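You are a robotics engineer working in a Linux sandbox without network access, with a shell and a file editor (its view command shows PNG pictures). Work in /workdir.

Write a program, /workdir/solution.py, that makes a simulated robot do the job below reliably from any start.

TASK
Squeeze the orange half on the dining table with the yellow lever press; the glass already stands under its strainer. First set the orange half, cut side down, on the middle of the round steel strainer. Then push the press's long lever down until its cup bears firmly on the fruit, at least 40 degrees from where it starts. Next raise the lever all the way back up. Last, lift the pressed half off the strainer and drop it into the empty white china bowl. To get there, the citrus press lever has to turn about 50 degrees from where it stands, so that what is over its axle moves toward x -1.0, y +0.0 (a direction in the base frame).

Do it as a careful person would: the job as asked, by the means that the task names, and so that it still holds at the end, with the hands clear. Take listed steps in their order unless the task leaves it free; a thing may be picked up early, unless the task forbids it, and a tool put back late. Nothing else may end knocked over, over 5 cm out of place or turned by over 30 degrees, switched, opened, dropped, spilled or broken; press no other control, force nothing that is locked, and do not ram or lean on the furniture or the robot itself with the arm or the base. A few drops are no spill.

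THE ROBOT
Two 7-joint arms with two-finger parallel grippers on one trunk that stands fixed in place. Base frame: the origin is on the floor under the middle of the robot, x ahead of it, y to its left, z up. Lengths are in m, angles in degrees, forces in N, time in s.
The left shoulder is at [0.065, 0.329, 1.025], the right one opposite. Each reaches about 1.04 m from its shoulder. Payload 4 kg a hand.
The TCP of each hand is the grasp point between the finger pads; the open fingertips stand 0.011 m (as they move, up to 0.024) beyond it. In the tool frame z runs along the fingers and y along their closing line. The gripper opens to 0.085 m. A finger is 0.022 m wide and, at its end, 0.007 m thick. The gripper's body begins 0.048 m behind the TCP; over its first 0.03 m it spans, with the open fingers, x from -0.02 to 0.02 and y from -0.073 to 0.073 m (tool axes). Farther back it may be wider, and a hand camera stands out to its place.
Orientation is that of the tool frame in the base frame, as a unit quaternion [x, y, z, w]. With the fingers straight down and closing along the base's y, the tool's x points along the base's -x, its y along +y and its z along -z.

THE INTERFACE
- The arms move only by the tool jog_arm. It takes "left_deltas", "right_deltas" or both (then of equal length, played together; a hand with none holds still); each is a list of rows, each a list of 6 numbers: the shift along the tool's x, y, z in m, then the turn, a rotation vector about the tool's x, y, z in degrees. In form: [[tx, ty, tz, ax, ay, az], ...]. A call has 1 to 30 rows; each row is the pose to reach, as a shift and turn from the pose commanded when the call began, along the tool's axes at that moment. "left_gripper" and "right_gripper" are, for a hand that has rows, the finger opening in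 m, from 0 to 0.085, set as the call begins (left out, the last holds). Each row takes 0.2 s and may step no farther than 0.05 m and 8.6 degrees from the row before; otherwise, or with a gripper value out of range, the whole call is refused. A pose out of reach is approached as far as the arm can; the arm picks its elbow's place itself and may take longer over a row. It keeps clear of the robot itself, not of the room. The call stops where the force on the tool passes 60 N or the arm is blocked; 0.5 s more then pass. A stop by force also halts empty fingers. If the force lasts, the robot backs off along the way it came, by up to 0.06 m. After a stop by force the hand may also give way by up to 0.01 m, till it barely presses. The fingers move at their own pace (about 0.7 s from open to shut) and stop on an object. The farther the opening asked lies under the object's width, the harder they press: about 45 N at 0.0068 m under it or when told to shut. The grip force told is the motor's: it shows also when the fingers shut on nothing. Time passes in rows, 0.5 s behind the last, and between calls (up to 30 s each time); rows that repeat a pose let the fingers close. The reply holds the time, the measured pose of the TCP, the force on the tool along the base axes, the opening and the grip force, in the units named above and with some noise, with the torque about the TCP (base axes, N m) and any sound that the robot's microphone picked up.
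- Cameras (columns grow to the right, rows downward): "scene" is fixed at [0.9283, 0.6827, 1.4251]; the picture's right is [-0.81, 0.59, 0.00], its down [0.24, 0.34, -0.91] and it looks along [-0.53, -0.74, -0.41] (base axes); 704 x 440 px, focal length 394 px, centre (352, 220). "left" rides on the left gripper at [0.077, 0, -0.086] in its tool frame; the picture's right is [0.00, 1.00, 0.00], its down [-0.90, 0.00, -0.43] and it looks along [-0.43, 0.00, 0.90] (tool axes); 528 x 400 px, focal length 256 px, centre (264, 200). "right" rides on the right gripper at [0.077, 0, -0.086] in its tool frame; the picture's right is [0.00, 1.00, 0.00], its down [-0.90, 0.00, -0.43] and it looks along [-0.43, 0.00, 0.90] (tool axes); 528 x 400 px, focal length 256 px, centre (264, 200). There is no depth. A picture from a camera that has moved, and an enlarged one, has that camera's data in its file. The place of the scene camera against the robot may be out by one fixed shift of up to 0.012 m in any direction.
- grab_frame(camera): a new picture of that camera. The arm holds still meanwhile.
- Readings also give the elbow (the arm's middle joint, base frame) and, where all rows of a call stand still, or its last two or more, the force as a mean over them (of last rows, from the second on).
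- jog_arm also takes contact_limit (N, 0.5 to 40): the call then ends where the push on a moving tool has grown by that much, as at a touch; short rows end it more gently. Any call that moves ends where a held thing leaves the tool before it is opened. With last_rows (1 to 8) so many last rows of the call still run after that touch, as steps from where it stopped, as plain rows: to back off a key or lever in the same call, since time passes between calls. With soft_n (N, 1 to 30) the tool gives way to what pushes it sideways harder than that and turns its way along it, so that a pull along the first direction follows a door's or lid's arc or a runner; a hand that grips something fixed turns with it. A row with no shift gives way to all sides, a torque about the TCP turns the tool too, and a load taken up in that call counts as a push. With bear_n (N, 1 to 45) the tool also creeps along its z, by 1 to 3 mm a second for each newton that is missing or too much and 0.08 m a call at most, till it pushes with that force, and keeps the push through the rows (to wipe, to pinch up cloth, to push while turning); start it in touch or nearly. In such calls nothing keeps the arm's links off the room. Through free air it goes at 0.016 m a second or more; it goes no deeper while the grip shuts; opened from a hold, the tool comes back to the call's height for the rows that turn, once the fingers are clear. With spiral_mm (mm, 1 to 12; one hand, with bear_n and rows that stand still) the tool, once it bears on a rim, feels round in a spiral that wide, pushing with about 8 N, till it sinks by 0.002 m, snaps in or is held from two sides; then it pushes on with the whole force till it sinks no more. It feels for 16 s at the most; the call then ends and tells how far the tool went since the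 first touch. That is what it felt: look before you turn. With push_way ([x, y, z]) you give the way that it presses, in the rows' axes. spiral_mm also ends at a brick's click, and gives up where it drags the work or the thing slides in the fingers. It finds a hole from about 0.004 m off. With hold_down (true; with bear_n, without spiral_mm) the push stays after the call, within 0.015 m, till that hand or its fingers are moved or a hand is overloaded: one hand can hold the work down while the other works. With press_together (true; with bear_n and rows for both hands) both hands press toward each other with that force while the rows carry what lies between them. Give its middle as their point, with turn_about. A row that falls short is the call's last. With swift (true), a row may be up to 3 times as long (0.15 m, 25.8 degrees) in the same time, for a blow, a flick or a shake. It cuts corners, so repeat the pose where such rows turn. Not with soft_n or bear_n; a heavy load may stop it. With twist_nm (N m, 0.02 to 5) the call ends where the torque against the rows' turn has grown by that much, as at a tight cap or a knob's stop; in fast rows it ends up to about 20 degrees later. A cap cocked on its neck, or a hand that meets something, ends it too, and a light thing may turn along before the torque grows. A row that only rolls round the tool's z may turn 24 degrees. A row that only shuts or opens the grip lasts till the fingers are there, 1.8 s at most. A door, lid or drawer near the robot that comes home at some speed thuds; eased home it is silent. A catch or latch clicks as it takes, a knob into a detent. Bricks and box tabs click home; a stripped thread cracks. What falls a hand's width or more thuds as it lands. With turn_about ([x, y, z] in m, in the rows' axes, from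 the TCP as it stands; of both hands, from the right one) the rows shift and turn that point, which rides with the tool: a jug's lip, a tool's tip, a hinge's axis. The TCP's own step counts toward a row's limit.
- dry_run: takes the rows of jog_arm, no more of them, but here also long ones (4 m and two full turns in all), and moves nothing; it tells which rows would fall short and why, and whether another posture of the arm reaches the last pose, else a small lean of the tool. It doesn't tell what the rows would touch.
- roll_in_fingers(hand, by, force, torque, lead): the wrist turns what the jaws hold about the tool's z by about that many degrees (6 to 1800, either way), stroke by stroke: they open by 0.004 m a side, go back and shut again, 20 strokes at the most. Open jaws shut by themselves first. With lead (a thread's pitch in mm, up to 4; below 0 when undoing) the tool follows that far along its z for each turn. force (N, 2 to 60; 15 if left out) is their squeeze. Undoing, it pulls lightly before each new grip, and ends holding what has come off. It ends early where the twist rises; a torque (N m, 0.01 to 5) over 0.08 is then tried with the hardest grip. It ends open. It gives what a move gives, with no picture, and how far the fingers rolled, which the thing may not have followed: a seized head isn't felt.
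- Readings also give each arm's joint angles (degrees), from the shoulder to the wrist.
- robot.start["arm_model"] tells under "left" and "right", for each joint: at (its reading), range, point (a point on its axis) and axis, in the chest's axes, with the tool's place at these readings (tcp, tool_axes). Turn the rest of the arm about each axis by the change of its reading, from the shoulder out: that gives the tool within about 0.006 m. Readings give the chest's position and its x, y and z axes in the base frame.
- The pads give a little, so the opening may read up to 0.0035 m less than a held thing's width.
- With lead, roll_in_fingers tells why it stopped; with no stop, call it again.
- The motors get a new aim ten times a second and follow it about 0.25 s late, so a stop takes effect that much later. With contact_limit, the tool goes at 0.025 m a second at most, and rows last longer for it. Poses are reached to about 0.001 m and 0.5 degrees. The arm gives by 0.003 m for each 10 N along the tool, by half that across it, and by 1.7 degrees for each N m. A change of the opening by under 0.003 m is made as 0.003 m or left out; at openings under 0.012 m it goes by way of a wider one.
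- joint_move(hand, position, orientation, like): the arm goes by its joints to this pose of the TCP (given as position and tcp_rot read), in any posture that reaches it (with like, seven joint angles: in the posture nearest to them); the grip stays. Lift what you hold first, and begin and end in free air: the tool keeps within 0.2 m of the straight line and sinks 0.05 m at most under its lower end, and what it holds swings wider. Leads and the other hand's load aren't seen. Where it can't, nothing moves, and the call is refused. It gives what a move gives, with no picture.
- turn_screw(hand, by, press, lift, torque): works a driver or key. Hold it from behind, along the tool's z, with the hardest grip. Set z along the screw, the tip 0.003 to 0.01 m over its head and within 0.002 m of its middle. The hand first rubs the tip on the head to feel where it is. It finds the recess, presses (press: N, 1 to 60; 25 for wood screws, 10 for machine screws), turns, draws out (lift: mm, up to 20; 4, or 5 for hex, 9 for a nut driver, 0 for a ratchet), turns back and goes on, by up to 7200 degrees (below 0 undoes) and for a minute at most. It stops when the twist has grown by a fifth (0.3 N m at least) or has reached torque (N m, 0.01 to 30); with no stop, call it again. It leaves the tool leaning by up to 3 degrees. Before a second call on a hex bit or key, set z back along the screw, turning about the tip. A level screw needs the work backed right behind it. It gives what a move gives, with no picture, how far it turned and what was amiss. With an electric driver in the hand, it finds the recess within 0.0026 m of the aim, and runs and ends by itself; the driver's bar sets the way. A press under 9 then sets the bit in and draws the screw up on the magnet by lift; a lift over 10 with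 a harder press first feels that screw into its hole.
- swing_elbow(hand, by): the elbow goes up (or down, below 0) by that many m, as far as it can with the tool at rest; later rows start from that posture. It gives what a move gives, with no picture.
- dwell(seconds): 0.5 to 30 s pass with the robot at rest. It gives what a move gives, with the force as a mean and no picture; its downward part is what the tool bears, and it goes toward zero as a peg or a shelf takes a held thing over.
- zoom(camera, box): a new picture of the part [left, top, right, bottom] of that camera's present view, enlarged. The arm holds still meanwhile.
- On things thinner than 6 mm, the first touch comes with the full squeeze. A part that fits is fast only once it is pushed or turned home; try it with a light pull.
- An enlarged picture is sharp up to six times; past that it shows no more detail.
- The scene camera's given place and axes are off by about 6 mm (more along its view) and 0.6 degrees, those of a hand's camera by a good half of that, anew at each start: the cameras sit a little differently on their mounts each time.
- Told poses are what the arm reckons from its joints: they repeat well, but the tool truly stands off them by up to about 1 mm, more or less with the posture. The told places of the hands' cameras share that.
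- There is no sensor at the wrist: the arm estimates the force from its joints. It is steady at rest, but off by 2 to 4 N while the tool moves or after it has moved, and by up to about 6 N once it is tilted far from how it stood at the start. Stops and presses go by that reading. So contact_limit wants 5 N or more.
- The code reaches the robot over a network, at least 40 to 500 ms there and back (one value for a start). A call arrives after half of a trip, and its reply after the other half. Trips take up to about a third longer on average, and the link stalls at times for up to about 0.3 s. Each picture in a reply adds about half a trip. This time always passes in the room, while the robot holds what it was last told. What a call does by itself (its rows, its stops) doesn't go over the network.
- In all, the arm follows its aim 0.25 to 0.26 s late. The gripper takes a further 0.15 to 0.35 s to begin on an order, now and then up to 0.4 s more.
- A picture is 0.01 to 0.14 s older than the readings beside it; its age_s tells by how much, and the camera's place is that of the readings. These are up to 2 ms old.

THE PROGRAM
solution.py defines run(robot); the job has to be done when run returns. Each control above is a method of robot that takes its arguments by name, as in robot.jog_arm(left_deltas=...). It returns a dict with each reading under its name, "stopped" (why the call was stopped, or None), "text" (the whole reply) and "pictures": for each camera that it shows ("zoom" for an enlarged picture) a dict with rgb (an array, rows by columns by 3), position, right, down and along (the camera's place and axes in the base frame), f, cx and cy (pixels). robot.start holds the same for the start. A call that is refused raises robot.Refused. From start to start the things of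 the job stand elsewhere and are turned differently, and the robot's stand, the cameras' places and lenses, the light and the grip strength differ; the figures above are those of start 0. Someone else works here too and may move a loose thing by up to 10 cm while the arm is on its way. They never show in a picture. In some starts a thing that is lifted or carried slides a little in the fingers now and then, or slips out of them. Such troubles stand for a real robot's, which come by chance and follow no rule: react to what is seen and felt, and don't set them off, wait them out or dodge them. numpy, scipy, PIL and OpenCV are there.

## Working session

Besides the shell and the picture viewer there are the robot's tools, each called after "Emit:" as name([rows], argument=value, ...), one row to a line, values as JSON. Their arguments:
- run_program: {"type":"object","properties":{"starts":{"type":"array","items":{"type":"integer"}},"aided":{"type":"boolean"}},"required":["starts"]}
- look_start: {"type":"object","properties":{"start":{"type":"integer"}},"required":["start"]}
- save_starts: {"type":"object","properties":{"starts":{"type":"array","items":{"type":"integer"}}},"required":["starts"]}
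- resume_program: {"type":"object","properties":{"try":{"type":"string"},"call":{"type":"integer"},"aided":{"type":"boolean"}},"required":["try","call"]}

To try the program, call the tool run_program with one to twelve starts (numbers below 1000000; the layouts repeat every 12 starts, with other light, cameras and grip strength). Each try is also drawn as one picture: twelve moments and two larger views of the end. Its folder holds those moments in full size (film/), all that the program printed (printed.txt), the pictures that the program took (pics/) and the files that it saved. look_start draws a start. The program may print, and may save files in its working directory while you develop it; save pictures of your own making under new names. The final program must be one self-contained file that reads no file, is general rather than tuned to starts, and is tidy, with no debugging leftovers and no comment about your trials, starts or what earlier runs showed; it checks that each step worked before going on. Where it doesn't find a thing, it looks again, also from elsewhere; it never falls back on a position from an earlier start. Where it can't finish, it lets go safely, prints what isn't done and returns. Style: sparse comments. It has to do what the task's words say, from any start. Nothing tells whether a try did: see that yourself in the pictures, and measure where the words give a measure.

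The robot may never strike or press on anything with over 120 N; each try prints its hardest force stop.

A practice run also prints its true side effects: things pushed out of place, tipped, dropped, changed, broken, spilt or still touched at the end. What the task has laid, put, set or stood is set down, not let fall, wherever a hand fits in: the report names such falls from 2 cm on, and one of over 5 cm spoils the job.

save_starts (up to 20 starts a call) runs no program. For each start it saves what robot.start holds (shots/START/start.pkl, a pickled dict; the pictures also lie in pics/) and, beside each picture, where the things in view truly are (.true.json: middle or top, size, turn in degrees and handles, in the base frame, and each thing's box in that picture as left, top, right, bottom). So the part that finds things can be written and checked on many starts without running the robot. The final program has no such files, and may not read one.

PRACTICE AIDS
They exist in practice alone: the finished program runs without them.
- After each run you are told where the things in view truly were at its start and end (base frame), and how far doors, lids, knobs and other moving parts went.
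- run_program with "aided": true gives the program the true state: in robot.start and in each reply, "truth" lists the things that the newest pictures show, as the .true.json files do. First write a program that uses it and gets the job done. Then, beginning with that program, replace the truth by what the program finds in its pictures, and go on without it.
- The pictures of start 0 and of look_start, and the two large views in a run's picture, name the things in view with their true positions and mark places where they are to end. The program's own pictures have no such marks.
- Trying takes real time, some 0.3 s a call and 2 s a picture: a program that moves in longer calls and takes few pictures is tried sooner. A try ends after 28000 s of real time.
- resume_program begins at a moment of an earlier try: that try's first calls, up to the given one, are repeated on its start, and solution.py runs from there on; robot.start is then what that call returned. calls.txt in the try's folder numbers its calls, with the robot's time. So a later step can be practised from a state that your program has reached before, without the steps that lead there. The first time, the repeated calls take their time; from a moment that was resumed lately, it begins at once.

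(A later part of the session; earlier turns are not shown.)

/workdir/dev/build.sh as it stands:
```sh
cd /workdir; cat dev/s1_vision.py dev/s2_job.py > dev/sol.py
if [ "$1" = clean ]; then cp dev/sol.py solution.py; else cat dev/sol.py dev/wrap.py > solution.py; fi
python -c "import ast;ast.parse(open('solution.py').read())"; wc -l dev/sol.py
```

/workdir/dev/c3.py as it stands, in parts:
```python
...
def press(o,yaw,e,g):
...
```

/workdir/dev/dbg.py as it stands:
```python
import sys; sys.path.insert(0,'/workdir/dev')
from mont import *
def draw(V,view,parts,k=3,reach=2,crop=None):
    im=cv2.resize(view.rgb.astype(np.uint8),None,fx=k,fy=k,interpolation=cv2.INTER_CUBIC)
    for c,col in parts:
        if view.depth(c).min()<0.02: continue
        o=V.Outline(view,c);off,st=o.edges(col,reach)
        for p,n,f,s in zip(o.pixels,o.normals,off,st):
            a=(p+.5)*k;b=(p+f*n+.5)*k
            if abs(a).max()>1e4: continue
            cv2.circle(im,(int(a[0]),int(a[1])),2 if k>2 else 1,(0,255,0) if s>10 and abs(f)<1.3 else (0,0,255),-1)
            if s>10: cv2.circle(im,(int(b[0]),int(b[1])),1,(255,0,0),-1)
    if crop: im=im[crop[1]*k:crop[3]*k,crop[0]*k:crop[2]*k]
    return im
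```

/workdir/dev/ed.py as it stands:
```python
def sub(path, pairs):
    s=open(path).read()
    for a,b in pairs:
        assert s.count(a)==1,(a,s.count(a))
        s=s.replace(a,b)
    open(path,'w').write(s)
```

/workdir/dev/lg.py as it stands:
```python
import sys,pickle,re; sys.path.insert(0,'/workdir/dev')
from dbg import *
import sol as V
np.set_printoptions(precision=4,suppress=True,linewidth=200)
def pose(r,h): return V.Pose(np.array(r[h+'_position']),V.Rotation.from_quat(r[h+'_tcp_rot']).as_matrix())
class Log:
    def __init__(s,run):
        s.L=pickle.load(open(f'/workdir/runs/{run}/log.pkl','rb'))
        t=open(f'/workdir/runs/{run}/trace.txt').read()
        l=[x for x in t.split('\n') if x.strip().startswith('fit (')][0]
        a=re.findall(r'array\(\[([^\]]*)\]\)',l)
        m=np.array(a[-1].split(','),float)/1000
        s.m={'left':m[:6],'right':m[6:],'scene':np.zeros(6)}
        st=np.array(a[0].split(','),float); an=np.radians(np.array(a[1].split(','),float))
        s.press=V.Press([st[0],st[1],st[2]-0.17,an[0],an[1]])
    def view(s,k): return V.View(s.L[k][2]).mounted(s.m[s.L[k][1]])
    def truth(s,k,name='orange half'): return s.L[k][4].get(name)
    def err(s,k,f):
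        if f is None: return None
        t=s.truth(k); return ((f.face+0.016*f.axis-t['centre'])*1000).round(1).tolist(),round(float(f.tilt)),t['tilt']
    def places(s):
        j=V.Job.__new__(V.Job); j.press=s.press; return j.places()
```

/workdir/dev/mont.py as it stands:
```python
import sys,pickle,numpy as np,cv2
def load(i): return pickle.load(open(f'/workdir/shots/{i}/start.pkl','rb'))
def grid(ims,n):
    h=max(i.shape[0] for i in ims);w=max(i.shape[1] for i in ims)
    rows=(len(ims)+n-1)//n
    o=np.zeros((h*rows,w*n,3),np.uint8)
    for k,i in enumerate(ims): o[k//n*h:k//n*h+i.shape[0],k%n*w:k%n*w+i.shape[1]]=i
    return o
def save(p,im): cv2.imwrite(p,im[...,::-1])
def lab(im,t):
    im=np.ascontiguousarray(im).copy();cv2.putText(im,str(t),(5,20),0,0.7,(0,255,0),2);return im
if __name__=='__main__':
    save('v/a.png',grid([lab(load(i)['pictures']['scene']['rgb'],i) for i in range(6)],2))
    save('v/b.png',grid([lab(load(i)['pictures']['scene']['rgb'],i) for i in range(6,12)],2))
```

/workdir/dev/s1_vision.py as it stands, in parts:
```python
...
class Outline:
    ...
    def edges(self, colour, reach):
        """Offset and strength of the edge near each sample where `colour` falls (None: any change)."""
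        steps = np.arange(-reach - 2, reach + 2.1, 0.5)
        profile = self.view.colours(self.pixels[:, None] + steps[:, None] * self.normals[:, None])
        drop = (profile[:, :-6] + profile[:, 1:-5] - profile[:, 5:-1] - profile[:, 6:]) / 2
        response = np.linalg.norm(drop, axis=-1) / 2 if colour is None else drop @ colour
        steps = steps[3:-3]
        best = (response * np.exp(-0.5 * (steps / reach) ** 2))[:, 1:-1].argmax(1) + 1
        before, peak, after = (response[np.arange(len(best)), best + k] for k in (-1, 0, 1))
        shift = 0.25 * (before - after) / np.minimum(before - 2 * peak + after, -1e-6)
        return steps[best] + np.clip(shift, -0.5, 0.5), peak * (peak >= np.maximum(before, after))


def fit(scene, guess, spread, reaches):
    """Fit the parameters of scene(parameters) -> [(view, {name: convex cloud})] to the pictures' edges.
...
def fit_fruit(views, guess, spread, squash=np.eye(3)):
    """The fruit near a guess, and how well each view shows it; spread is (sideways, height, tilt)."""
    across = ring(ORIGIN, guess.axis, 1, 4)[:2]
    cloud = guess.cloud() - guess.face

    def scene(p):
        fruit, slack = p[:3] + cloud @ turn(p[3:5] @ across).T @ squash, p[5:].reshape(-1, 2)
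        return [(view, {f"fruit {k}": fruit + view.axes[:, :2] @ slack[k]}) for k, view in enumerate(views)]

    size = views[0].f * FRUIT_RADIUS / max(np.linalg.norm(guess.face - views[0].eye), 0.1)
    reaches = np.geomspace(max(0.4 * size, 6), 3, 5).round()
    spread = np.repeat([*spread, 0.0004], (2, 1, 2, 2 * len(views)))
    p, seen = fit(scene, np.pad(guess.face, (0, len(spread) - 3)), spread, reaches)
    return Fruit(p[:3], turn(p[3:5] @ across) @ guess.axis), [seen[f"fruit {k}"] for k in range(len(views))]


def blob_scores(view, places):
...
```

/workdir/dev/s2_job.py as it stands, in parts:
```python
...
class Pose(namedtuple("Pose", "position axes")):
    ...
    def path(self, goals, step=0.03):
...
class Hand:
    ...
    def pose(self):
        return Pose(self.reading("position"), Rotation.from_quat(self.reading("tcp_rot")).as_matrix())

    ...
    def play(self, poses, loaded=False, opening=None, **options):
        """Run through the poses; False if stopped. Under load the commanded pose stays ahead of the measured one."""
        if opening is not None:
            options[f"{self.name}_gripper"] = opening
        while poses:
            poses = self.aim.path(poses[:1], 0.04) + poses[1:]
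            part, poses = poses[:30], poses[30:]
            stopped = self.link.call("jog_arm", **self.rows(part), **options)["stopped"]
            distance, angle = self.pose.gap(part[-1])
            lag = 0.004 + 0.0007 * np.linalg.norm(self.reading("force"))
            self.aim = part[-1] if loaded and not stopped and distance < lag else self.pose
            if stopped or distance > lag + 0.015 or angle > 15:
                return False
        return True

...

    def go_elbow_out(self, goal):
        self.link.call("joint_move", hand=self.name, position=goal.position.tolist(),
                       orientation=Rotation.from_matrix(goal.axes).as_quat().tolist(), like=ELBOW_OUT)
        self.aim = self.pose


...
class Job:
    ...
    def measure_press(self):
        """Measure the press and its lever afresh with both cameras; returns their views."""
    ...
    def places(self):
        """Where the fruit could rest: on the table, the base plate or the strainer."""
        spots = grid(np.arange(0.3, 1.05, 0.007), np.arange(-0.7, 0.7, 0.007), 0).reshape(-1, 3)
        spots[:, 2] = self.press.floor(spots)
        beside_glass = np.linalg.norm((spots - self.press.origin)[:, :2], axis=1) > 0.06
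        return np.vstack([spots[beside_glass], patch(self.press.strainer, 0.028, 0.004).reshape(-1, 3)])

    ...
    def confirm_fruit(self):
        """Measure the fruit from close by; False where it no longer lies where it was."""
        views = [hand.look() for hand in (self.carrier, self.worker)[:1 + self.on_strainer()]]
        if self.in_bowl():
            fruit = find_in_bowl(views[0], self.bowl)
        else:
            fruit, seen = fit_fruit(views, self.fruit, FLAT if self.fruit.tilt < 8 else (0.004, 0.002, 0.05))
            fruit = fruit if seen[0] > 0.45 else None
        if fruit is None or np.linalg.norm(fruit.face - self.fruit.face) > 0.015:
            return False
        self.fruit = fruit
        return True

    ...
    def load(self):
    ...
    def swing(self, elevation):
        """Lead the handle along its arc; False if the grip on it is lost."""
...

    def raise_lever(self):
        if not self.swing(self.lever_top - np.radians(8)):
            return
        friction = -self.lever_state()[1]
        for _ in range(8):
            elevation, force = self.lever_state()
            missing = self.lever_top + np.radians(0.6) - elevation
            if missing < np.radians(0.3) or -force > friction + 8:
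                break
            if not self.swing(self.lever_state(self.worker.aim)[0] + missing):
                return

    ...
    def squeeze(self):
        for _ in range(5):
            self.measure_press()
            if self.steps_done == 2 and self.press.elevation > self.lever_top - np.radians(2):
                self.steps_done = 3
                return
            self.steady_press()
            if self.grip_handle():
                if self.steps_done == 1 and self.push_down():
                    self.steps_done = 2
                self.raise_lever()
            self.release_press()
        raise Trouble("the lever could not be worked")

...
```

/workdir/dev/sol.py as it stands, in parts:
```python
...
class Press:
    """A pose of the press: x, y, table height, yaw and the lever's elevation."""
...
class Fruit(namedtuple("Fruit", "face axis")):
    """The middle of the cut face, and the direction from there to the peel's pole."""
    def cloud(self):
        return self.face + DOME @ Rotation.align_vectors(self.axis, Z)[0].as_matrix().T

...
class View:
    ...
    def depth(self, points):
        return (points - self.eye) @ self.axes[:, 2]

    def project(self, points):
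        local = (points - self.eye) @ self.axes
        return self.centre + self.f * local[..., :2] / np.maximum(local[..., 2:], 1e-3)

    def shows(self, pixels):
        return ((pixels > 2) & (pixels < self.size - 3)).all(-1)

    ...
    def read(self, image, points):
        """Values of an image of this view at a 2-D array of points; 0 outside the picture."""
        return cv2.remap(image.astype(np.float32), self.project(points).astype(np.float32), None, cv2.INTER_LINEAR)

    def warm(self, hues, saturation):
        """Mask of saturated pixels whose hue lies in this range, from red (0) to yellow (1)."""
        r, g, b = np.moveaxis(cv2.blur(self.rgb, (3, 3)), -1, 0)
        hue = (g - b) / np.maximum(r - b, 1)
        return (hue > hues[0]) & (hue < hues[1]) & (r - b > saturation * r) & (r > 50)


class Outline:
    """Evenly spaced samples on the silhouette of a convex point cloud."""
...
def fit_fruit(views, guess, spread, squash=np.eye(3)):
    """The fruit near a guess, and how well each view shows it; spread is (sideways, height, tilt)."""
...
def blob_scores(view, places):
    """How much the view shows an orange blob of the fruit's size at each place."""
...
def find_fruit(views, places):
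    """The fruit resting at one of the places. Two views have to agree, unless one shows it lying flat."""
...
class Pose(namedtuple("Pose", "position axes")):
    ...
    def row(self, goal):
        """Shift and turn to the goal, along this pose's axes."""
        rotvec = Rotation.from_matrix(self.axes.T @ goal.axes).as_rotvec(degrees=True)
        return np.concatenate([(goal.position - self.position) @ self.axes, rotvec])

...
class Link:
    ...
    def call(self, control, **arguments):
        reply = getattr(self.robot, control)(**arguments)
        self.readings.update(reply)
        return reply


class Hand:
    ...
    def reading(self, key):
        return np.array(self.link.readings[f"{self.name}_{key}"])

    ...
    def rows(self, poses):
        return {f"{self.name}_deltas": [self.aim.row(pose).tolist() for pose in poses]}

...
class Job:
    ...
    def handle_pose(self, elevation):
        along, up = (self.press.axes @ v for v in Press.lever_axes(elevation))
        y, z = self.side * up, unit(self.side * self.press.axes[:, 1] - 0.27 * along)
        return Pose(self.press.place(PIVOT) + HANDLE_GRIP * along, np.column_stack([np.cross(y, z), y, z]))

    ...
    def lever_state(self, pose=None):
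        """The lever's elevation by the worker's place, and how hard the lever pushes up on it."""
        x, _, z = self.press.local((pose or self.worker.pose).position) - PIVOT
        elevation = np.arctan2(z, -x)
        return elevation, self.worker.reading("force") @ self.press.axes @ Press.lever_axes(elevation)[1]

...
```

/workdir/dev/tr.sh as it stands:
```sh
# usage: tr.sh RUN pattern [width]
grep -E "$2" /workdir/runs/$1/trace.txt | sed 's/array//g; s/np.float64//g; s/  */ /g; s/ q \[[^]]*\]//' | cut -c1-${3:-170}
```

```bash
cd /workdir; cat > dev/x1.py <<'E'

def run(robot):
    np.set_printoptions(precision=4, suppress=True, linewidth=200)
    job = Job(robot); h = job.worker; link = job.link
    job.press = Press([0.68, -0.071, 0.79, 0, 1.04])
    h.aim = job.handle_pose(np.radians(-5.7))
    def to(a):
        start = job.lever_state(h.aim)[0]; e = np.radians(60 - a)
        poses = [job.handle_pose(x) for x in np.linspace(start, e, 8)[1:]]
        r = link.call('jog_arm', **h.rows(poses + [poses[-1]]))
        h.aim = poses[-1]; show(a, r)
    def show(a, r):
        el, f = job.lever_state()
        print(a, '%.1f F%.0f' % (60 - np.degrees(el), f), 'gap', (h.aim.row(h.pose) * [1000, 1000, 1000, 1, 1, 1]).round()[[0,1,3]], h.reading('joint angles').round()[4:6], h.reading('elbow').round(2), r['stopped'], job.carrier.reading('force')[2])
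    to(54); to(42)
    r = link.call('swing_elbow', hand='right', by=0.12); show('elbow', r); print(r['text'][:160])
    for a in (30, 18, 6, 0, 12, 24, 36, 48, 60, 64, 54, 42, 30, 18, 6): to(a)
E
cat dev/sol.py dev/x1.py > solution.py
```

```text
(no output)
```

Emit:
resume_program(try="023_start2", call=92, aided=true)

```text
start 2: the program ran to its end; ended at 206 s after 18 calls; force stops 0; side effects: citrus is still touched; citrus lever is still touched; picture: runs/025_start2/film.png
truly, at the start (base frame, m): orange half middle [0.505, 0.115, 0.806], turned 20.0 degrees; citrus press strainer top [0.68, -0.07, 0.96], turned -90.0 degrees; citrus press lever middle [0.691, -0.07, 1.131], turned to 0.5 degrees (shut 0.0, open 60.0); china bowl middle [0.699, 0.239, 0.829], turned -9.0 degrees; china lid middle [0.65, 0.46, 0.84], turned -180.0 degrees
truly, at the end (base frame, m): orange half middle [0.681, -0.071, 0.975], turned -15.0 degrees; citrus press strainer top [0.681, -0.07, 0.96], turned -90.0 degrees; citrus press lever middle [0.68, -0.07, 1.12], turned to 8.4 degrees (shut 0.0, open 60.0); china bowl middle [0.699, 0.239, 0.829], turned -9.0 degrees; citrus press middle [0.661, -0.07, 0.907], turned -90.0 degrees; juice glass middle [0.681, -0.07, 0.858], turned -180.0 degrees
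truly, parts that move: citrus press lever turns from 0 (shut) to 60 (open) degrees: 0.5 at the start, 0.5 to 60 on the way, 8.4 at the end
54 56.1 F-22 gap [ -1. -10.   0.] [55. 10.] [ 0.32 -0.66  1.02] None 24.4
42 44.4 F-21 gap [ -1. -11.   1.] [45. 16.] [ 0.32 -0.66  1.08] None 24.5
elbow 43.3 F-21 gap [-1. -6. -0.] [-21.  12.] [ 0.3  -0.65  1.16] None 24.3
t: 169.8
left_position: [0.5535, -0.0232, 0.8362]
left_tcp_rot: [0.329, 0.902, -0.092, 0.264]
left_force: [-6.2, 3.7, 24.3]
left_torque: [-0.13, -0.02, 0.0]
lef
30 31.7 F-21 gap [-1. -8.  0.] [-23.  23.] [ 0.28 -0.62  1.23] None 24.2
18 20.0 F-18 gap [-1. -9.  0.] [-27.  37.] [ 0.28 -0.58  1.28] None 23.9
6 8.1 F-20 gap [-1. -9.  0.] [-27.  50.] [ 0.3  -0.54  1.3 ] None 23.7
0 1.9 F-19 gap [-0. -8.  0.] [-26.  58.] [ 0.31 -0.52  1.3 ] None 23.6
12 9.2 F22 gap [-1. 13. -1.] [-28.  44.] [ 0.29 -0.56  1.3 ] None 23.8
24 20.9 F20 gap [-2. 14. -1.] [-26.  30.] [ 0.28 -0.6   1.26] None 23.4
36 33.1 F21 gap [-2. 13. -1.] [-19.  17.] [ 0.29 -0.64  1.2 ] None 22.9
48 45.0 F19 gap [-2. 14. -1.] [3. 8.] [ 0.31 -0.66  1.11] None 22.8
60 57.3 F19 gap [-2. 12. -1.] [27.  5.] [ 0.32 -0.66  1.02] None 22.6
64 60.1 F29 gap [-2. 17. -1.] [31.  5.] [ 0.32 -0.66  0.99] None 22.4
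54 55.5 F-22 gap [-2. -7. -0.] [24.  6.] [ 0.32 -0.66  1.05] None 23.6
42 43.7 F-23 gap [-2. -7. -0.] [15. 12.] [ 0.31 -0.66  1.12] None 23.5
30 31.8 F-21 gap [-2. -8.  0.] [ 7. 21.] [ 0.31 -0.64  1.18] None 23.5
18 20.1 F-20 gap [-1. -9.  0.] [ 0. 33.] [ 0.31 -0.61  1.22] None 23.1
6 8.1 F-20 gap [ -1. -10.   0.] [-4. 46.] [ 0.32 -0.57  1.25] None 22.9
```

```bash
cd /workdir/dev; python - <<'E'
from ed import sub
sub('s2_job.py',[
('''            lag = 0.004 + 0.0007 * np.linalg.norm(self.reading("force"))
            self.aim = part[-1] if loaded and not stopped and distance < lag else self.pose
            if stopped or distance > lag + 0.015 or angle > 15:
                return False
''','''            followed = not stopped and distance < (0.04 if loaded else 0.02) and angle < 15
            self.aim = part[-1] if followed and loaded else self.pose
            if not followed:
                return False
'''),
('''    def go_elbow_out(self, goal):''','''    def lift_elbow(self, height):
        rise = height - self.reading("elbow")[2]
        if rise > 0.02:
            self.link.call("swing_elbow", hand=self.name, by=float(rise))

    def go_elbow_out(self, goal):'''),
('''    def raise_lever(self):
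        if not self.swing(self.lever_top - np.radians(8)):
            return
''','''    def raise_lever(self):
        """Lift the lever to its stop. With the elbow above the handle, the wrist's joints share the load."""
        for elevation in self.lever_top - np.radians([42, 25, 8]):
            if elevation > self.lever_state()[0] and not self.swing(elevation):
                return
            self.worker.lift_elbow(self.worker.pose.position[2] + 0.09)
'''),
('''        for _ in range(5):
            self.measure_press()
            if self.steps_done == 2 and self.press.elevation > self.lever_top - np.radians(2):''','''        for slack in np.radians([1, 1.2, 1.8, 2.4, 3]):
            self.measure_press()
            if self.steps_done == 2 and self.press.elevation > self.lever_top - slack:'''),
])
E
sh build.sh; cd ..; sh dev/tr.sh 023_start3 "fit_fruit|find_fruit|pic .*confirm" 150 | tail -16; sh dev/tr.sh 023_start4 "fit_fruit|find_fruit|pic .*confirm|dry" 150 | sed -n 3,9p
```

```text
1090 dev/sol.py
 find_fruit (([ 0.68 , -0.069, 0.96 ]), 0.9, 'err', (([0.6, 1.2, 0.4]), 0)) 0.83s
120 pic 32 left confirm_fruit<pick
121 pic 33 right confirm_fruit<pick
 fit_fruit ((([ 0.68 , -0.069, 0.96 ]), 1.2, 'err', (([1. , 1.6, 0.3]), 0)), ([0.44, 0.53])) 0.01s
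 find_fruit (([ 0.682, -0.068, 0.96 ]), 1.6, 'err', (([3.2, 1.7, 0.1]), 0)) 0.89s
126 pic 36 left confirm_fruit<pick
127 pic 37 right confirm_fruit<pick
 fit_fruit ((([ 0.681, -0.069, 0.96 ]), 1.9, 'err', (([2. , 1.8, 0.1]), 0)), ([0.41, 0.68])) 0.01s
 find_fruit None 0.72s
 find_fruit (([ 0.674, -0.069, 0.962]), 2.1, 'err', (([-5.7, 1.3, 1.6]), 0)) 1.08s
134 pic 41 left confirm_fruit<pick
135 pic 42 right confirm_fruit<pick
 fit_fruit ((([ 0.677, -0.069, 0.961]), 3.1, 'err', (([-3.2, 1.3, 1. ]), 0)), ([0.59, 0.38])) 0.01s
 find_fruit (([ 0.554, -0.071, 0.839]), 156.4, 'err', (([0.4, 1.6, 1. ]), 157)) 0.72s
151 pic 45 left confirm_fruit<pick
 fit_fruit ((([ 0.557, -0.071, 0.84 ]), 156.6, 'err', (([2.4, 2.2, 2.2]), 157)), ([0.82])) 0.01s
 fit_fruit ((([0.51 , 0.109, 0.79 ]), 0.0, 'err', (([ 0.5, 0.7, -0.1]), 0)), ([0.85])) 0.01s
 find_fruit (([ 0.605, -0.006, 0.79 ]), 1.0, 'err', (([ 0.5, 1.2, -0.1]), 0)) 0.68s
 find_fruit (([ 0.605, -0.006, 0.79 ]), 1.0, 'err', (([0.2, 1.1, 0.1]), 0)) 0.69s
29 pic 11 left confirm_fruit<pick
 fit_fruit ((([ 0.606, -0.006, 0.79 ]), 0.5, 'err', (([ 1.1, 1. , -0.2]), 0)), ([0.76])) 0.01s
 find_fruit (([ 0.587, -0.17 , 0.81 ]), 0.5, 'err', (([-1.3, 0.9, -0.2]), 0)) 0.21s
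48 pic 14 left confirm_fruit<pick
```

```bash
cd /workdir/dev; cat > sh2.py <<'E'
import sys,pickle
from mont import *
ims=[]
for a in sys.argv[2:]:
    r,k=a.split(':'); L=pickle.load(open(f'/workdir/runs/{r}/log.pkl','rb')); ims.append(lab(L[int(k)][2]['rgb'],a))
save('/workdir/v/a.png',grid(ims,int(sys.argv[1])))
E
python sh2.py 2 023_start1:9 023_start3:32 023_start3:33 023_start2:34
```

```text
(no output)
```

View /workdir/v/a.png

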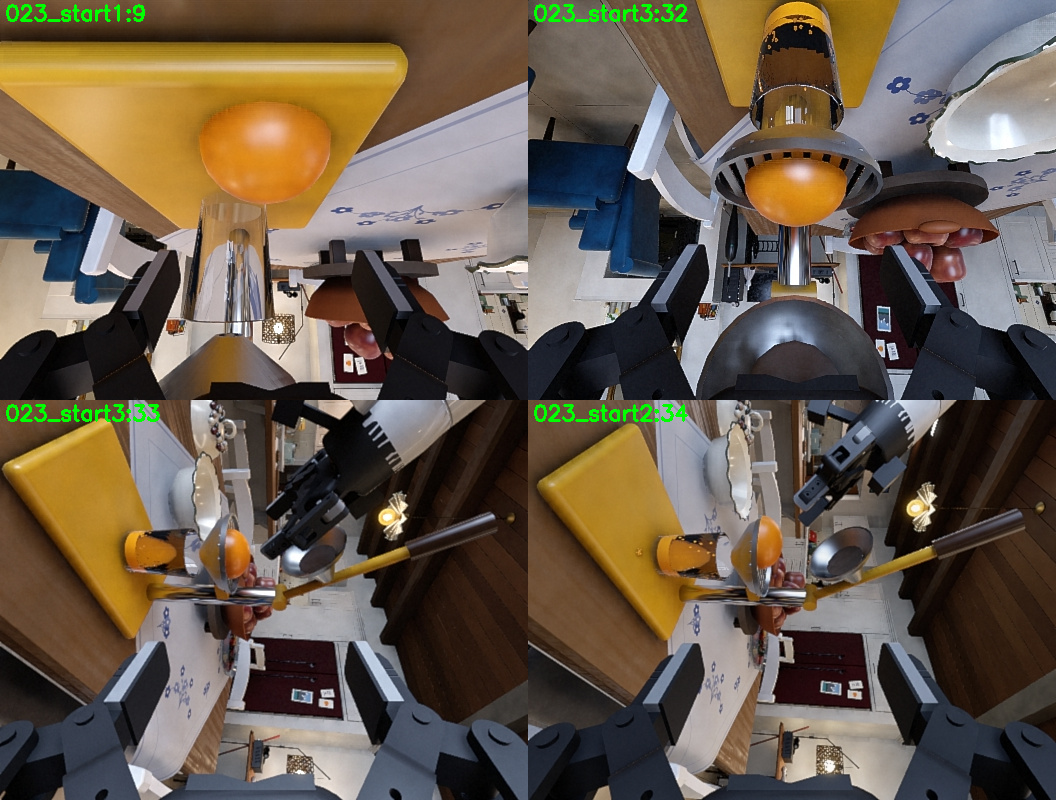

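```bash
cd /workdir/dev; cat > t11.py <<'E'
from lg import *
import cv2
from mont import *
ims=[]
for r,k in (('023_start1',9),('023_start3',32),('023_start3',33),('020_start7',21)):
    G=Log(r)
    if r=='020_start7': k=[i for i,e in enumerate(G.L) if e[0].startswith('confirm') and e[1]=='left'][-1]
    v=G.view(k); t=G.truth(k); f=V.Fruit(np.array(t['centre'])-0.016*V.Z,V.Z)
    g,seen=V.fit_fruit([v],f,V.FLAT); print(r,k,t,G.err(k,g),seen)
    c=v.project(f.face+0.015*V.Z); s=3; h=75
    M=np.array([[s,0,-s*(c[0]-h)],[0,s,-s*(c[1]-h)]]); im=cv2.warpAffine(v.rgb.astype(np.uint8),M,(2*h*s,2*h*s),flags=cv2.INTER_CUBIC)
    for F,col in ((f,(0,255,0)),(g,(0,0,255))):
        for p in V.Outline(v,F.cloud()).pixels: cv2.circle(im,tuple(np.round(M@[*p,1]).astype(int).tolist()),2,col,-1)
    ims.append(im)
save('/workdir/v/a.png',grid(ims,2))
E
python t11.py
```

```text
023_start1 9 {'name': 'orange half', 'centre': [0.582, -0.043, 0.826], 'size': [0.072, 0.072, 0.032], 'yaw': 147.0, 'tilt': 0, 'foot_top_z': [0.81, 0.842]} ([-12.9, 4.4, 10.1], 1, 0) [np.float64(0.21153846153846154)]
023_start3 32 {'name': 'orange half', 'centre': [0.679, -0.07, 0.976], 'size': [0.072, 0.072, 0.032], 'yaw': -55.0, 'tilt': 0, 'foot_top_z': [0.96, 0.992]} ([-7.4, 1.7, 1.8], 1, 0) [np.float64(0.5675675675675675)]
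023_start3 33 {'name': 'orange half', 'centre': [0.679, -0.07, 0.976], 'size': [0.072, 0.072, 0.032], 'yaw': -55.0, 'tilt': 0, 'foot_top_z': [0.96, 0.992]} ([4.3, 6.0, -1.3], 1, 0) [np.float64(0.7741935483870968)]
020_start7 20 {'name': 'orange half', 'centre': [0.681, -0.12, 0.975], 'size': [0.072, 0.072, 0.032], 'yaw': -121.0, 'tilt': 0, 'foot_top_z': [0.959, 0.991]} ([1.8, 0.0, -1.3], 1, 0) [np.float64(0.6338028169014085)]
```

View /workdir/v/a.png

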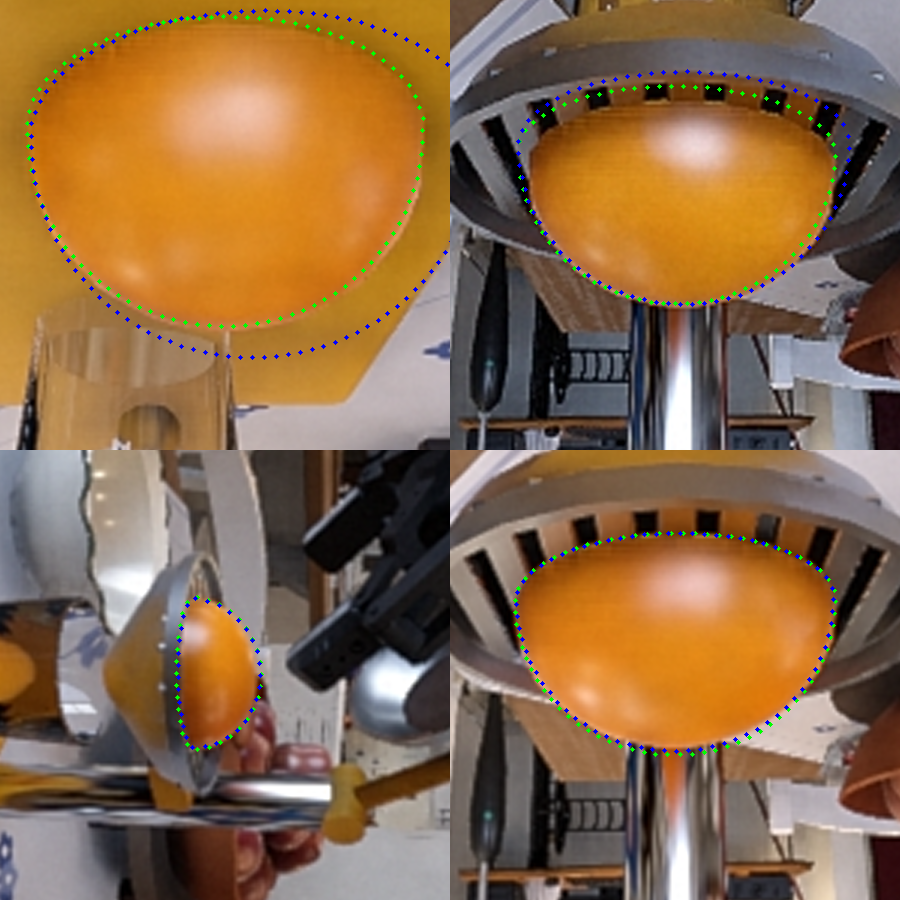

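```bash
cd /workdir/dev; cat > t12.py <<'E'
from lg import *
import glob,os,sys
from multiprocessing import Pool
runs=[os.path.basename(d) for d in sorted(glob.glob('/workdir/runs/0[12]*')) if os.path.exists(d+'/log.pkl') and os.path.basename(d)>='012']
def one(r):
    try: G=Log(r)
    except Exception: return []
    rng=np.random.default_rng(0); out=[]
    for k,e in enumerate(G.L):
        if e[1]!='left' or not e[0].startswith(('confirm','pick')) or e[3]['left_gripper_width']<0.079: continue
        t=G.truth(k)
        if t['tilt']>3: continue
        c=np.array(t['centre']); v=G.view(k)
        if np.linalg.norm(v.eye-c)>0.22: continue
        kind='strainer' if c[2]>0.95 else 'plate' if c[2]>0.82 else 'table'
        vs=[v]+([G.view(k+1)] if kind=='strainer' and G.L[k+1][1]=='right' else [])
        for n in (0.0015,0.0015,0.004,0.008):
            f=V.Fruit(c-0.016*V.Z+rng.normal(0,1,3)*[n,n,0.001],V.Z)
            g,seen=V.fit_fruit(vs,f,V.FLAT); out.append((kind,n,np.linalg.norm((g.face+0.016*g.axis-c)[:2])*1000,seen[0],r,k))
    return out
if __name__=='__main__':
    R=sum(Pool(8).map(one,runs),[])
    for kind in ('table','plate','strainer'):
        for n in (0.0015,0.004,0.008):
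            a=np.array([x[2:4] for x in R if x[0]==kind and x[1]==n])
            print(kind,n,len(a),'err med %.1f p90 %.1f'%tuple(np.percentile(a[:,0],[50,90])),'seen med %.2f p10 %.2f'%tuple(np.percentile(a[:,1],[50,10])),'rejected',(a[:,1]<=0.45).sum(),'bad accepted',((a[:,1]>0.45)&(a[:,0]>4)).sum())
E
nproc; OMP_NUM_THREADS=1 python t12.py
cp s1_vision.py s1_b.py
python - <<'E'
from ed import sub
sub('s1_vision.py',[("best = (response * np.exp(","best = (np.tanh(response / 50) * np.exp(")])
E
sh build.sh; OMP_NUM_THREADS=1 python t12.py
cp s1_b.py s1_vision.py
python - <<'E'
from ed import sub
sub('s1_vision.py',[('''    reaches = np.geomspace(max(0.4 * size, 6), 3, 5).round()
    spread = np.repeat([*spread, 0.0004], (2, 1, 2, 2 * len(views)))
    p, seen = fit(scene, np.pad(guess.face, (0, len(spread) - 3)), spread, reaches)
''','''    spread = np.repeat([*spread, 0.0004], (2, 1, 2, 2 * len(views)))
    fits = [fit(scene, np.pad(guess.face, (0, len(spread) - 3)), spread, np.geomspace(reach, 3, 5).round())
            for reach in {max(share * size, 6) for share in (0.1, 0.2, 0.4)}]
    p, seen = max(fits, key=lambda result: sum(result[1].values()))
''')])
E
sh build.sh; OMP_NUM_THREADS=1 python t12.py
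```

```text
2
table 0.0015 82 err med 0.6 p90 2.0 seen med 0.86 p10 0.79 rejected 0 bad accepted 0
table 0.004 41 err med 0.6 p90 2.0 seen med 0.86 p10 0.78 rejected 0 bad accepted 0
table 0.008 41 err med 0.6 p90 2.0 seen med 0.86 p10 0.79 rejected 0 bad accepted 0
plate 0.0015 26 err med 1.2 p90 13.7 seen med 0.79 p10 0.24 rejected 7 bad accepted 2
plate 0.004 13 err med 4.0 p90 13.9 seen med 0.63 p10 0.22 rejected 6 bad accepted 0
plate 0.008 13 err med 1.2 p90 13.6 seen med 0.78 p10 0.24 rejected 3 bad accepted 1
strainer 0.0015 160 err med 1.1 p90 2.6 seen med 0.71 p10 0.56 rejected 2 bad accepted 6
strainer 0.004 80 err med 1.1 p90 2.7 seen med 0.69 p10 0.53 rejected 1 bad accepted 2
strainer 0.008 80 err med 1.1 p90 2.7 seen med 0.69 p10 0.56 rejected 3 bad accepted 2
1090 dev/sol.py
table 0.0015 82 err med 0.6 p90 2.0 seen med 0.74 p10 0.68 rejected 0 bad accepted 0
table 0.004 41 err med 0.6 p90 2.0 seen med 0.74 p10 0.69 rejected 0 bad accepted 0
table 0.008 41 err med 0.6 p90 2.0 seen med 0.74 p10 0.67 rejected 0 bad accepted 0
plate 0.0015 26 err med 1.1 p90 4.1 seen med 0.78 p10 0.62 rejected 2 bad accepted 2
plate 0.004 13 err med 1.3 p90 13.9 seen med 0.66 p10 0.20 rejected 5 bad accepted 1
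plate 0.008 13 err med 1.2 p90 13.5 seen med 0.77 p10 0.25 rejected 3 bad accepted 1
strainer 0.0015 160 err med 1.2 p90 3.2 seen med 0.62 p10 0.44 rejected 21 bad accepted 8
strainer 0.004 80 err med 1.1 p90 3.5 seen med 0.63 p10 0.43 rejected 12 bad accepted 6
strainer 0.008 80 err med 1.2 p90 2.8 seen med 0.61 p10 0.41 rejected 13 bad accepted 4
1091 dev/sol.py
table 0.0015 82 err med 0.6 p90 2.0 seen med 0.87 p10 0.80 rejected 0 bad accepted 0
table 0.004 41 err med 0.6 p90 2.0 seen med 0.87 p10 0.82 rejected 0 bad accepted 0
table 0.008 41 err med 0.6 p90 2.0 seen med 0.87 p10 0.81 rejected 0 bad accepted 0
plate 0.0015 26 err med 1.1 p90 1.4 seen med 0.83 p10 0.74 rejected 0 bad accepted 2
plate 0.004 13 err med 1.1 p90 1.4 seen med 0.82 p10 0.77 rejected 0 bad accepted 1
plate 0.008 13 err med 1.2 p90 11.7 seen med 0.81 p10 0.32 rejected 2 bad accepted 1
strainer 0.0015 160 err med 1.1 p90 2.6 seen med 0.73 p10 0.58 rejected 2 bad accepted 5
strainer 0.004 80 err med 1.1 p90 2.4 seen med 0.71 p10 0.57 rejected 1 bad accepted 1
strainer 0.008 80 err med 1.2 p90 2.5 seen med 0.71 p10 0.56 rejected 1 bad accepted 2
```

```bash
cd /workdir/dev; python - <<'E'
from ed import sub
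sub('s2_job.py',[("fruit = fruit if seen[0] > 0.45 else None","fruit = fruit if max(seen) > 0.45 else None")])
E
sh build.sh; cat > t13.py <<'E'
from lg import *
import glob,os,sys,time
from multiprocessing import Pool
runs=[os.path.basename(d) for d in sorted(glob.glob('/workdir/runs/0[2-9]*')) if os.path.exists(d+'/log.pkl')]
if len(sys.argv)>1: runs=[r for r in runs if r>=sys.argv[1]]
def one(r):
    G=Log(r); out=[]; prev=[]
    for k,e in enumerate(G.L):
        if not e[0].startswith('search'): continue
        if e[1]=='right': w=G.view(k); prev=[]; continue
        prev=[G.view(k),*prev[:1]]; t=G.truth(k); b=G.truth(k,'china bowl')
        if np.linalg.norm(np.array(t['centre'])-b['centre'])<0.06: continue
        t0=time.process_time(); f=V.find_fruit([*prev,w],G.places()); e=G.err(k,f)
        out.append((r,k,e,t['centre'],t['tilt'],round(time.process_time()-t0,1)))
    return out
if __name__=='__main__':
    R=sum(Pool(2).map(one,runs),[])
    print(len(R),'none',sum(x[2] is None for x in R),'time',max(x[-1] for x in R))
    print('NONE',[(x[0][:3]+x[0][9:],x[1]) for x in R if x[2] is None])
    for x in R:
        if x[2] and (max(map(abs,x[2][0]))>5 or abs(x[2][1]-x[2][2])>10): print(x)
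E
OMP_NUM_THREADS=1 python t13.py; for r in 022_start0 023_start1 023_start2 023_start3 023_start4; do grep -c "find_fruit None" ../runs/$r/trace.txt; done
```

```text
1091 dev/sol.py
70 none 28 time 1.9
NONE [('0220', 8), ('0220', 12), ('0220', 16), ('0220', 35), ('0231', 11), ('0231', 12), ('0231', 16), ('0231', 17), ('0231', 21), ('0231', 22), ('0231', 26), ('0231', 27), ('0231', 31), ('0231', 53), ('0231', 54), ('0231', 55), ('0231', 56), ('0231', 57), ('0232', 8), ('0232', 30), ('0232', 31), ('0232', 36), ('0233', 35), ('0234', 16), ('0234', 17), ('0234', 18), ('0234', 19), ('0234', 20)]
4
14
4
1
5
```

```bash
cd /workdir/dev; python sh2.py 3 023_start1:10 023_start1:11 023_start1:12 022_start0:15 022_start0:16 023_start2:30 023_start2:31 023_start3:35 022_start0:12; cat > t14.py <<'E'
from lg import *
for r,ks in (('023_start1',(11,10)),('023_start1',(12,11,10)),('022_start0',(16,15)),('023_start2',(30,29)),('023_start2',(31,30,29)),('023_start3',(35,34)),('022_start0',(12,11))):
    G=Log(r); vs=[G.view(k) for k in ks]; t=G.truth(ks[0]); c=np.array(t['centre']); P=G.places()
    near=np.linalg.norm(P-(c-0.016*V.Z),axis=1)<0.02
    S=[np.sqrt(V.blob_scores(v,P)) for v in vs]; T=sum(S)
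    f,seen=V.fit_fruit(vs,V.Fruit(c-0.016*V.Z,V.Z),V.FLAT)
    print(r,ks,c,t['tilt'],'blob',[round(float(s[near].max()),1) for s in S],round(T[near].max(),1),'max',round(T.max(),1),P[T.argmax()],'seen',np.round(seen,2),G.err(ks[0],f))
E
python t14.py
```

```text
023_start1 (11, 10) [ 0.582 -0.043  0.826] 0 blob [6.5, 5.4] 10.4 max 10.7 [ 0.552  -0.049   0.8105] seen [0.77 0.67] ([0.2, 0.1, 0.0], 1, 0)
023_start1 (12, 11, 10) [ 0.582 -0.043  0.826] 0 blob [5.8, 6.5, 5.4] 16.0 max 16.0 [ 0.566  -0.042   0.8105] seen [0.8  0.76 0.67] ([0.1, 0.2, -0.0], 1, 0)
022_start0 (16, 15) [ 0.589 -0.177  0.826] 0 blob [6.6, 5.9] 11.4 max 11.4 [ 0.566  -0.175   0.8105] seen [0.77 0.74] ([-0.4, 0.2, -0.3], 0, 0)
023_start2 (30, 29) [ 0.663 -0.074  0.979] 7 blob [5.8, 3.4] 8.8 max 9.1 [ 0.72   -0.133   0.8105] seen [0.47 0.61] ([1.1, 0.8, 0.9], 5, 7)
023_start2 (31, 30, 29) [ 0.663 -0.074  0.979] 7 blob [3.4, 5.8, 3.4] 11.9 max 13.7 [ 0.727  -0.021   0.8105] seen [0.52 0.53 0.58] ([0.5, 0.7, 0.8], 5, 7)
023_start3 (35, 34) [ 0.679 -0.07   0.976] 0 blob [6.8, 4.5] 9.3 max 9.3 [ 0.668 -0.069  0.96 ] seen [0.66 0.32] ([4.8, 1.6, -0.2], 1, 0)
022_start0 (12, 11) [ 0.56  -0.207  0.825] 156 blob [3.2, 5.4] 6.9 max 10.9 [ 0.713  -0.231   0.8105] seen [0.38 0.11] ([13.0, -5.7, -0.1], 0, 156)
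```

View /workdir/v/a.png

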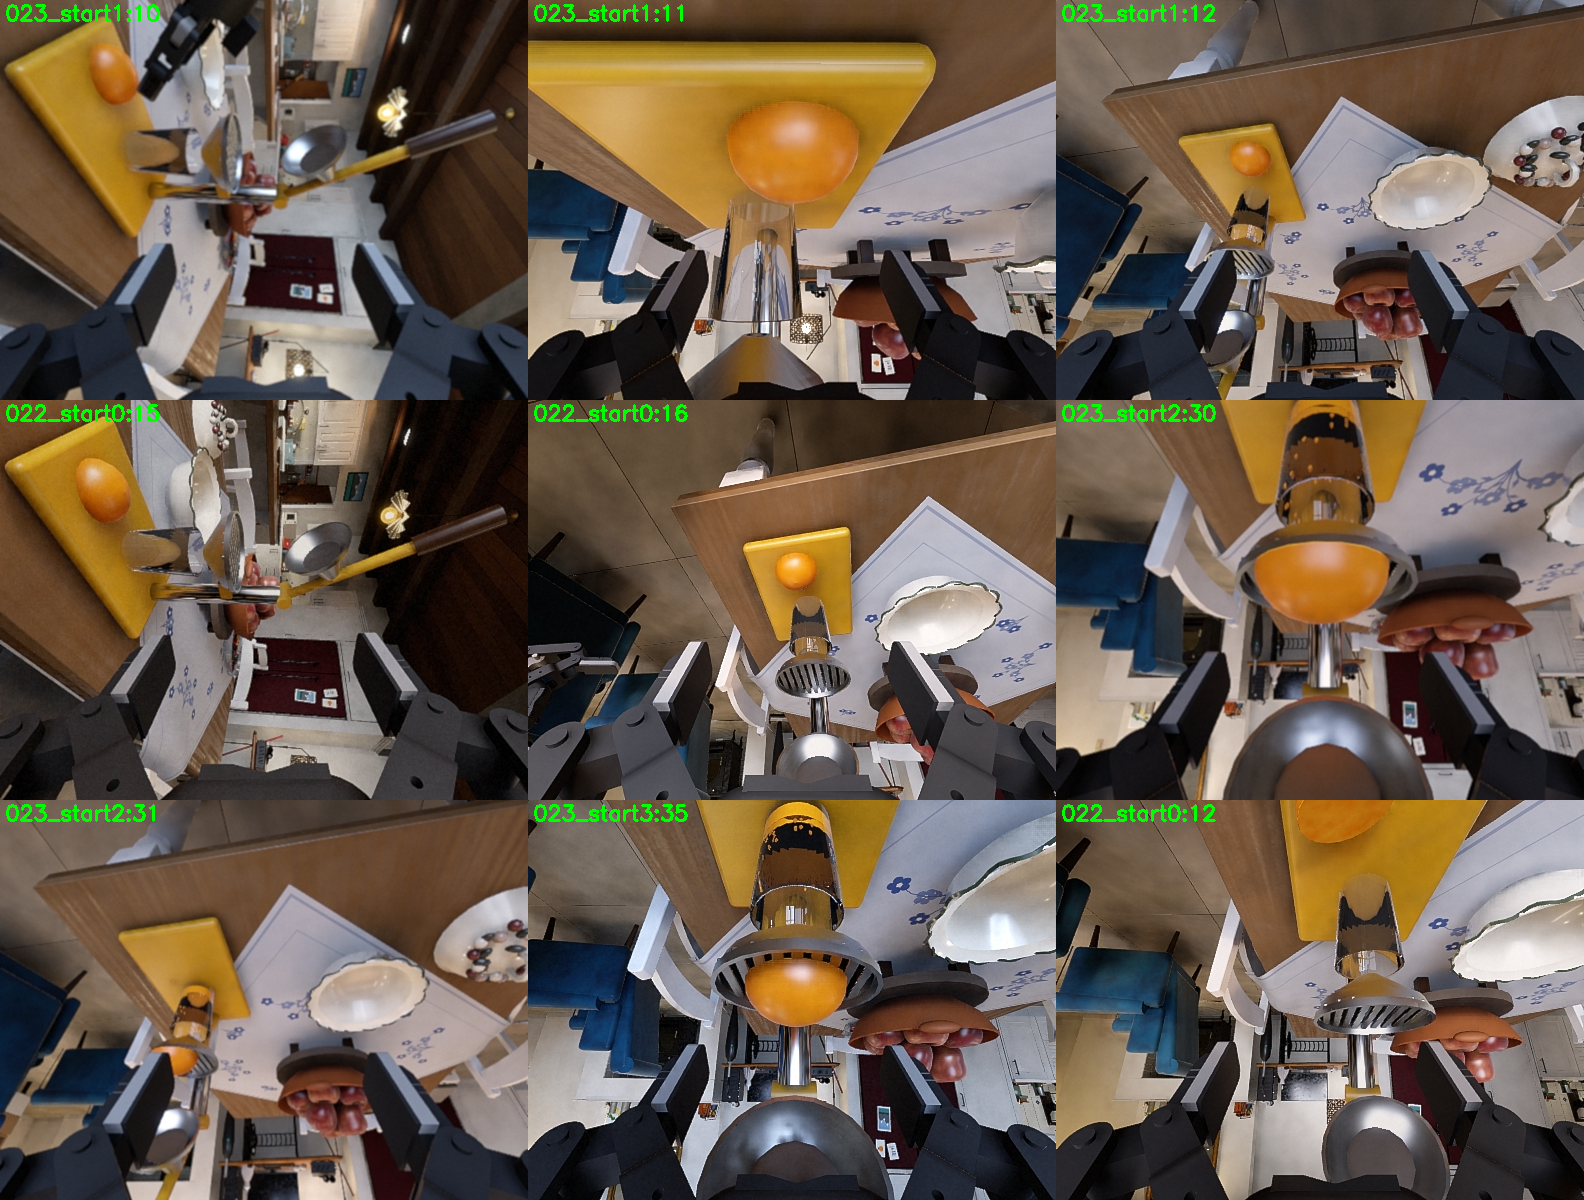

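```bash
cd /workdir/dev; cat > t15.py <<'E'
from lg import *
import glob,os,sys,time,cv2
runs=[os.path.basename(d) for d in sorted(glob.glob('/workdir/runs/0[2-9]*')) if os.path.exists(d+'/log.pkl')]+['012_start%d'%n for n in (0,2,4,6,8,9,10,11)]+['014_start13']
cases=[]
for r in runs:
    G=Log(r); prev=[]; P=G.places(); cases.append(([G.view(3),G.view(4)],G.truth(4),P,r))
    if r<'02': continue
    for k,e in enumerate(G.L):
        if not e[0].startswith('search'): continue
        if e[1]=='right': w=G.view(k); prev=[]; continue
        prev=[G.view(k),*prev[:1]]; t=G.truth(k); b=G.truth(k,'china bowl')
        if np.linalg.norm(np.array(t['centre'])-b['centre'])<0.06 or (r,k>50) ==('023_start1',True) or (r,k>14)==('023_start4',True): continue
        if r=='023_start1' and 14<k<29: continue
        cases.append(([*prev,w],t,P,r))
def blob(view,places,col,clip,hi):
    centres=places+0.015*V.Z; rays=centres-view.eye
    first=np.cross(rays,view.axes[:,1]); first,second=(a/np.linalg.norm(a,axis=1,keepdims=True) for a in (first,np.cross(rays,first)))
    t=np.linspace(0,2*np.pi,16,endpoint=False)[:,None]; around=np.cos(t)*first[:,None]+np.sin(t)*second[:,None]
    inner,outer=centres[:,None]+0.022*around,centres[:,None]+0.040*around
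    ok=view.shows(view.project(outer))&(view.depth(outer)>0.06); warm=view.read(view.warm((0.3,0.76),0.6),inner).mean(1); B=cv2.blur(view.rgb,(3,3))
    out={}
    for cn,c in col.items():
        o=B@np.array(c); d=view.read(o,inner)-view.read(o,outer)
        for cl in clip: out[cn,cl]=np.maximum((np.clip(d,-cl,cl)*ok).mean(1),0)*warm*60/cl
    return out
col={'old':(1,-.6,-.4),'mid':(1,-.85,-.15),'rg':(1,-1,0),'rg+':(1,-1.2,.2)}; res={}
for vs,t,P,r in cases:
    S=[blob(v,P,col,(60,35,20),0) for v in vs]; c=np.array(t['centre'])-0.016*V.Z
    for key in S[0]:
        sc=sum(np.sqrt(s[key]) for s in S); spots=[]
        while len(spots)<4 and sc.max()>3:
            spots.append(P[sc.argmax()]); sc[np.linalg.norm(P-spots[-1],axis=1)<0.05]=0
        d=[np.linalg.norm(s-c) for s in spots] or [1]
        res.setdefault(key,[]).append((min(d)*1000,np.argmin(d)))
for k,a in res.items():
    a=np.array(a); print(k,len(a),'med %.0f p75 %.0f p90 %.0f'%tuple(np.percentile(a[:,0],[50,75,90])),'>12:',(a[:,0]>12).sum(),'>20:',(a[:,0]>20).sum(),'not first',(a[:,1]>0).sum())
E
OMP_NUM_THREADS=2 python t15.py
```

```text
('old', 60) 69 med 12 p75 16 p90 21 >12: 34 >20: 10 not first 32
('old', 35) 69 med 13 p75 16 p90 21 >12: 43 >20: 9 not first 35
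('old', 20) 69 med 13 p75 16 p90 36 >12: 42 >20: 8 not first 33
('mid', 60) 69 med 10 p75 16 p90 20 >12: 31 >20: 8 not first 25
('mid', 35) 69 med 10 p75 16 p90 18 >12: 32 >20: 6 not first 31
('mid', 20) 69 med 13 p75 16 p90 20 >12: 38 >20: 7 not first 31
('rg', 60) 69 med 10 p75 14 p90 17 >12: 26 >20: 5 not first 14
('rg', 35) 69 med 10 p75 14 p90 18 >12: 29 >20: 6 not first 19
('rg', 20) 69 med 12 p75 16 p90 18 >12: 35 >20: 6 not first 23
('rg+', 60) 69 med 10 p75 15 p90 18 >12: 28 >20: 5 not first 6
('rg+', 35) 69 med 10 p75 14 p90 18 >12: 26 >20: 6 not first 8
('rg+', 20) 69 med 10 p75 14 p90 19 >12: 30 >20: 7 not first 15
```

```bash
cd /workdir/dev; python - <<'E'
s=open('t15.py').read()
s=s.replace("col={'old':(1,-.6,-.4),'mid':(1,-.85,-.15),'rg':(1,-1,0),'rg+':(1,-1.2,.2)}","col={'rg':(1,-1,0),'rg+':(1,-1.2,.2),'rg++':(1,-1.4,.4)}")
s=s.replace("S=[blob(v,P,col,(60,35,20),0) for v in vs]","S=[{(*k,ri,q):x for ri in ((0.022,0.04),(0.022,0.036)) for k,x in blob(v,P,col,(60,),ri).items() for q in (0.95,0.85)} for v in vs]")
s=s.replace("0.022*around,centres[:,None]+0.040*around","hi[0]*around,centres[:,None]+hi[1]*around")
s=s.replace("spots.append(P[sc.argmax()]); sc[np.linalg.norm(P-spots[-1],axis=1)<0.05]=0","near=np.linalg.norm(P-P[sc.argmax()],axis=1)<0.05; top=near&(sc>key[-1]*sc.max())&(P[:,2]==P[sc.argmax(),2]); spots.append(P[top].mean(0)); sc[near]=0")
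open('t15.py','w').write(s)
E
OMP_NUM_THREADS=2 python t15.py
```

```text
('rg', 60, (0.022, 0.04), 0.95) 69 med 9 p75 12 p90 16 >12: 17 >20: 1 not first 14
('rg', 60, (0.022, 0.04), 0.85) 69 med 8 p75 10 p90 14 >12: 11 >20: 2 not first 14
('rg+', 60, (0.022, 0.04), 0.95) 69 med 9 p75 12 p90 16 >12: 18 >20: 4 not first 6
('rg+', 60, (0.022, 0.04), 0.85) 69 med 7 p75 10 p90 15 >12: 12 >20: 2 not first 6
('rg++', 60, (0.022, 0.04), 0.95) 69 med 7 p75 11 p90 18 >12: 14 >20: 3 not first 3
('rg++', 60, (0.022, 0.04), 0.85) 69 med 7 p75 10 p90 15 >12: 12 >20: 3 not first 3
('rg', 60, (0.022, 0.036), 0.95) 69 med 10 p75 13 p90 16 >12: 25 >20: 3 not first 15
('rg', 60, (0.022, 0.036), 0.85) 69 med 8 p75 11 p90 14 >12: 13 >20: 1 not first 15
('rg+', 60, (0.022, 0.036), 0.95) 69 med 10 p75 13 p90 17 >12: 22 >20: 3 not first 6
('rg+', 60, (0.022, 0.036), 0.85) 69 med 8 p75 10 p90 14 >12: 10 >20: 2 not first 6
('rg++', 60, (0.022, 0.036), 0.95) 69 med 9 p75 12 p90 17 >12: 15 >20: 3 not first 4
('rg++', 60, (0.022, 0.036), 0.85) 69 med 6 p75 10 p90 13 >12: 13 >20: 3 not first 4
```

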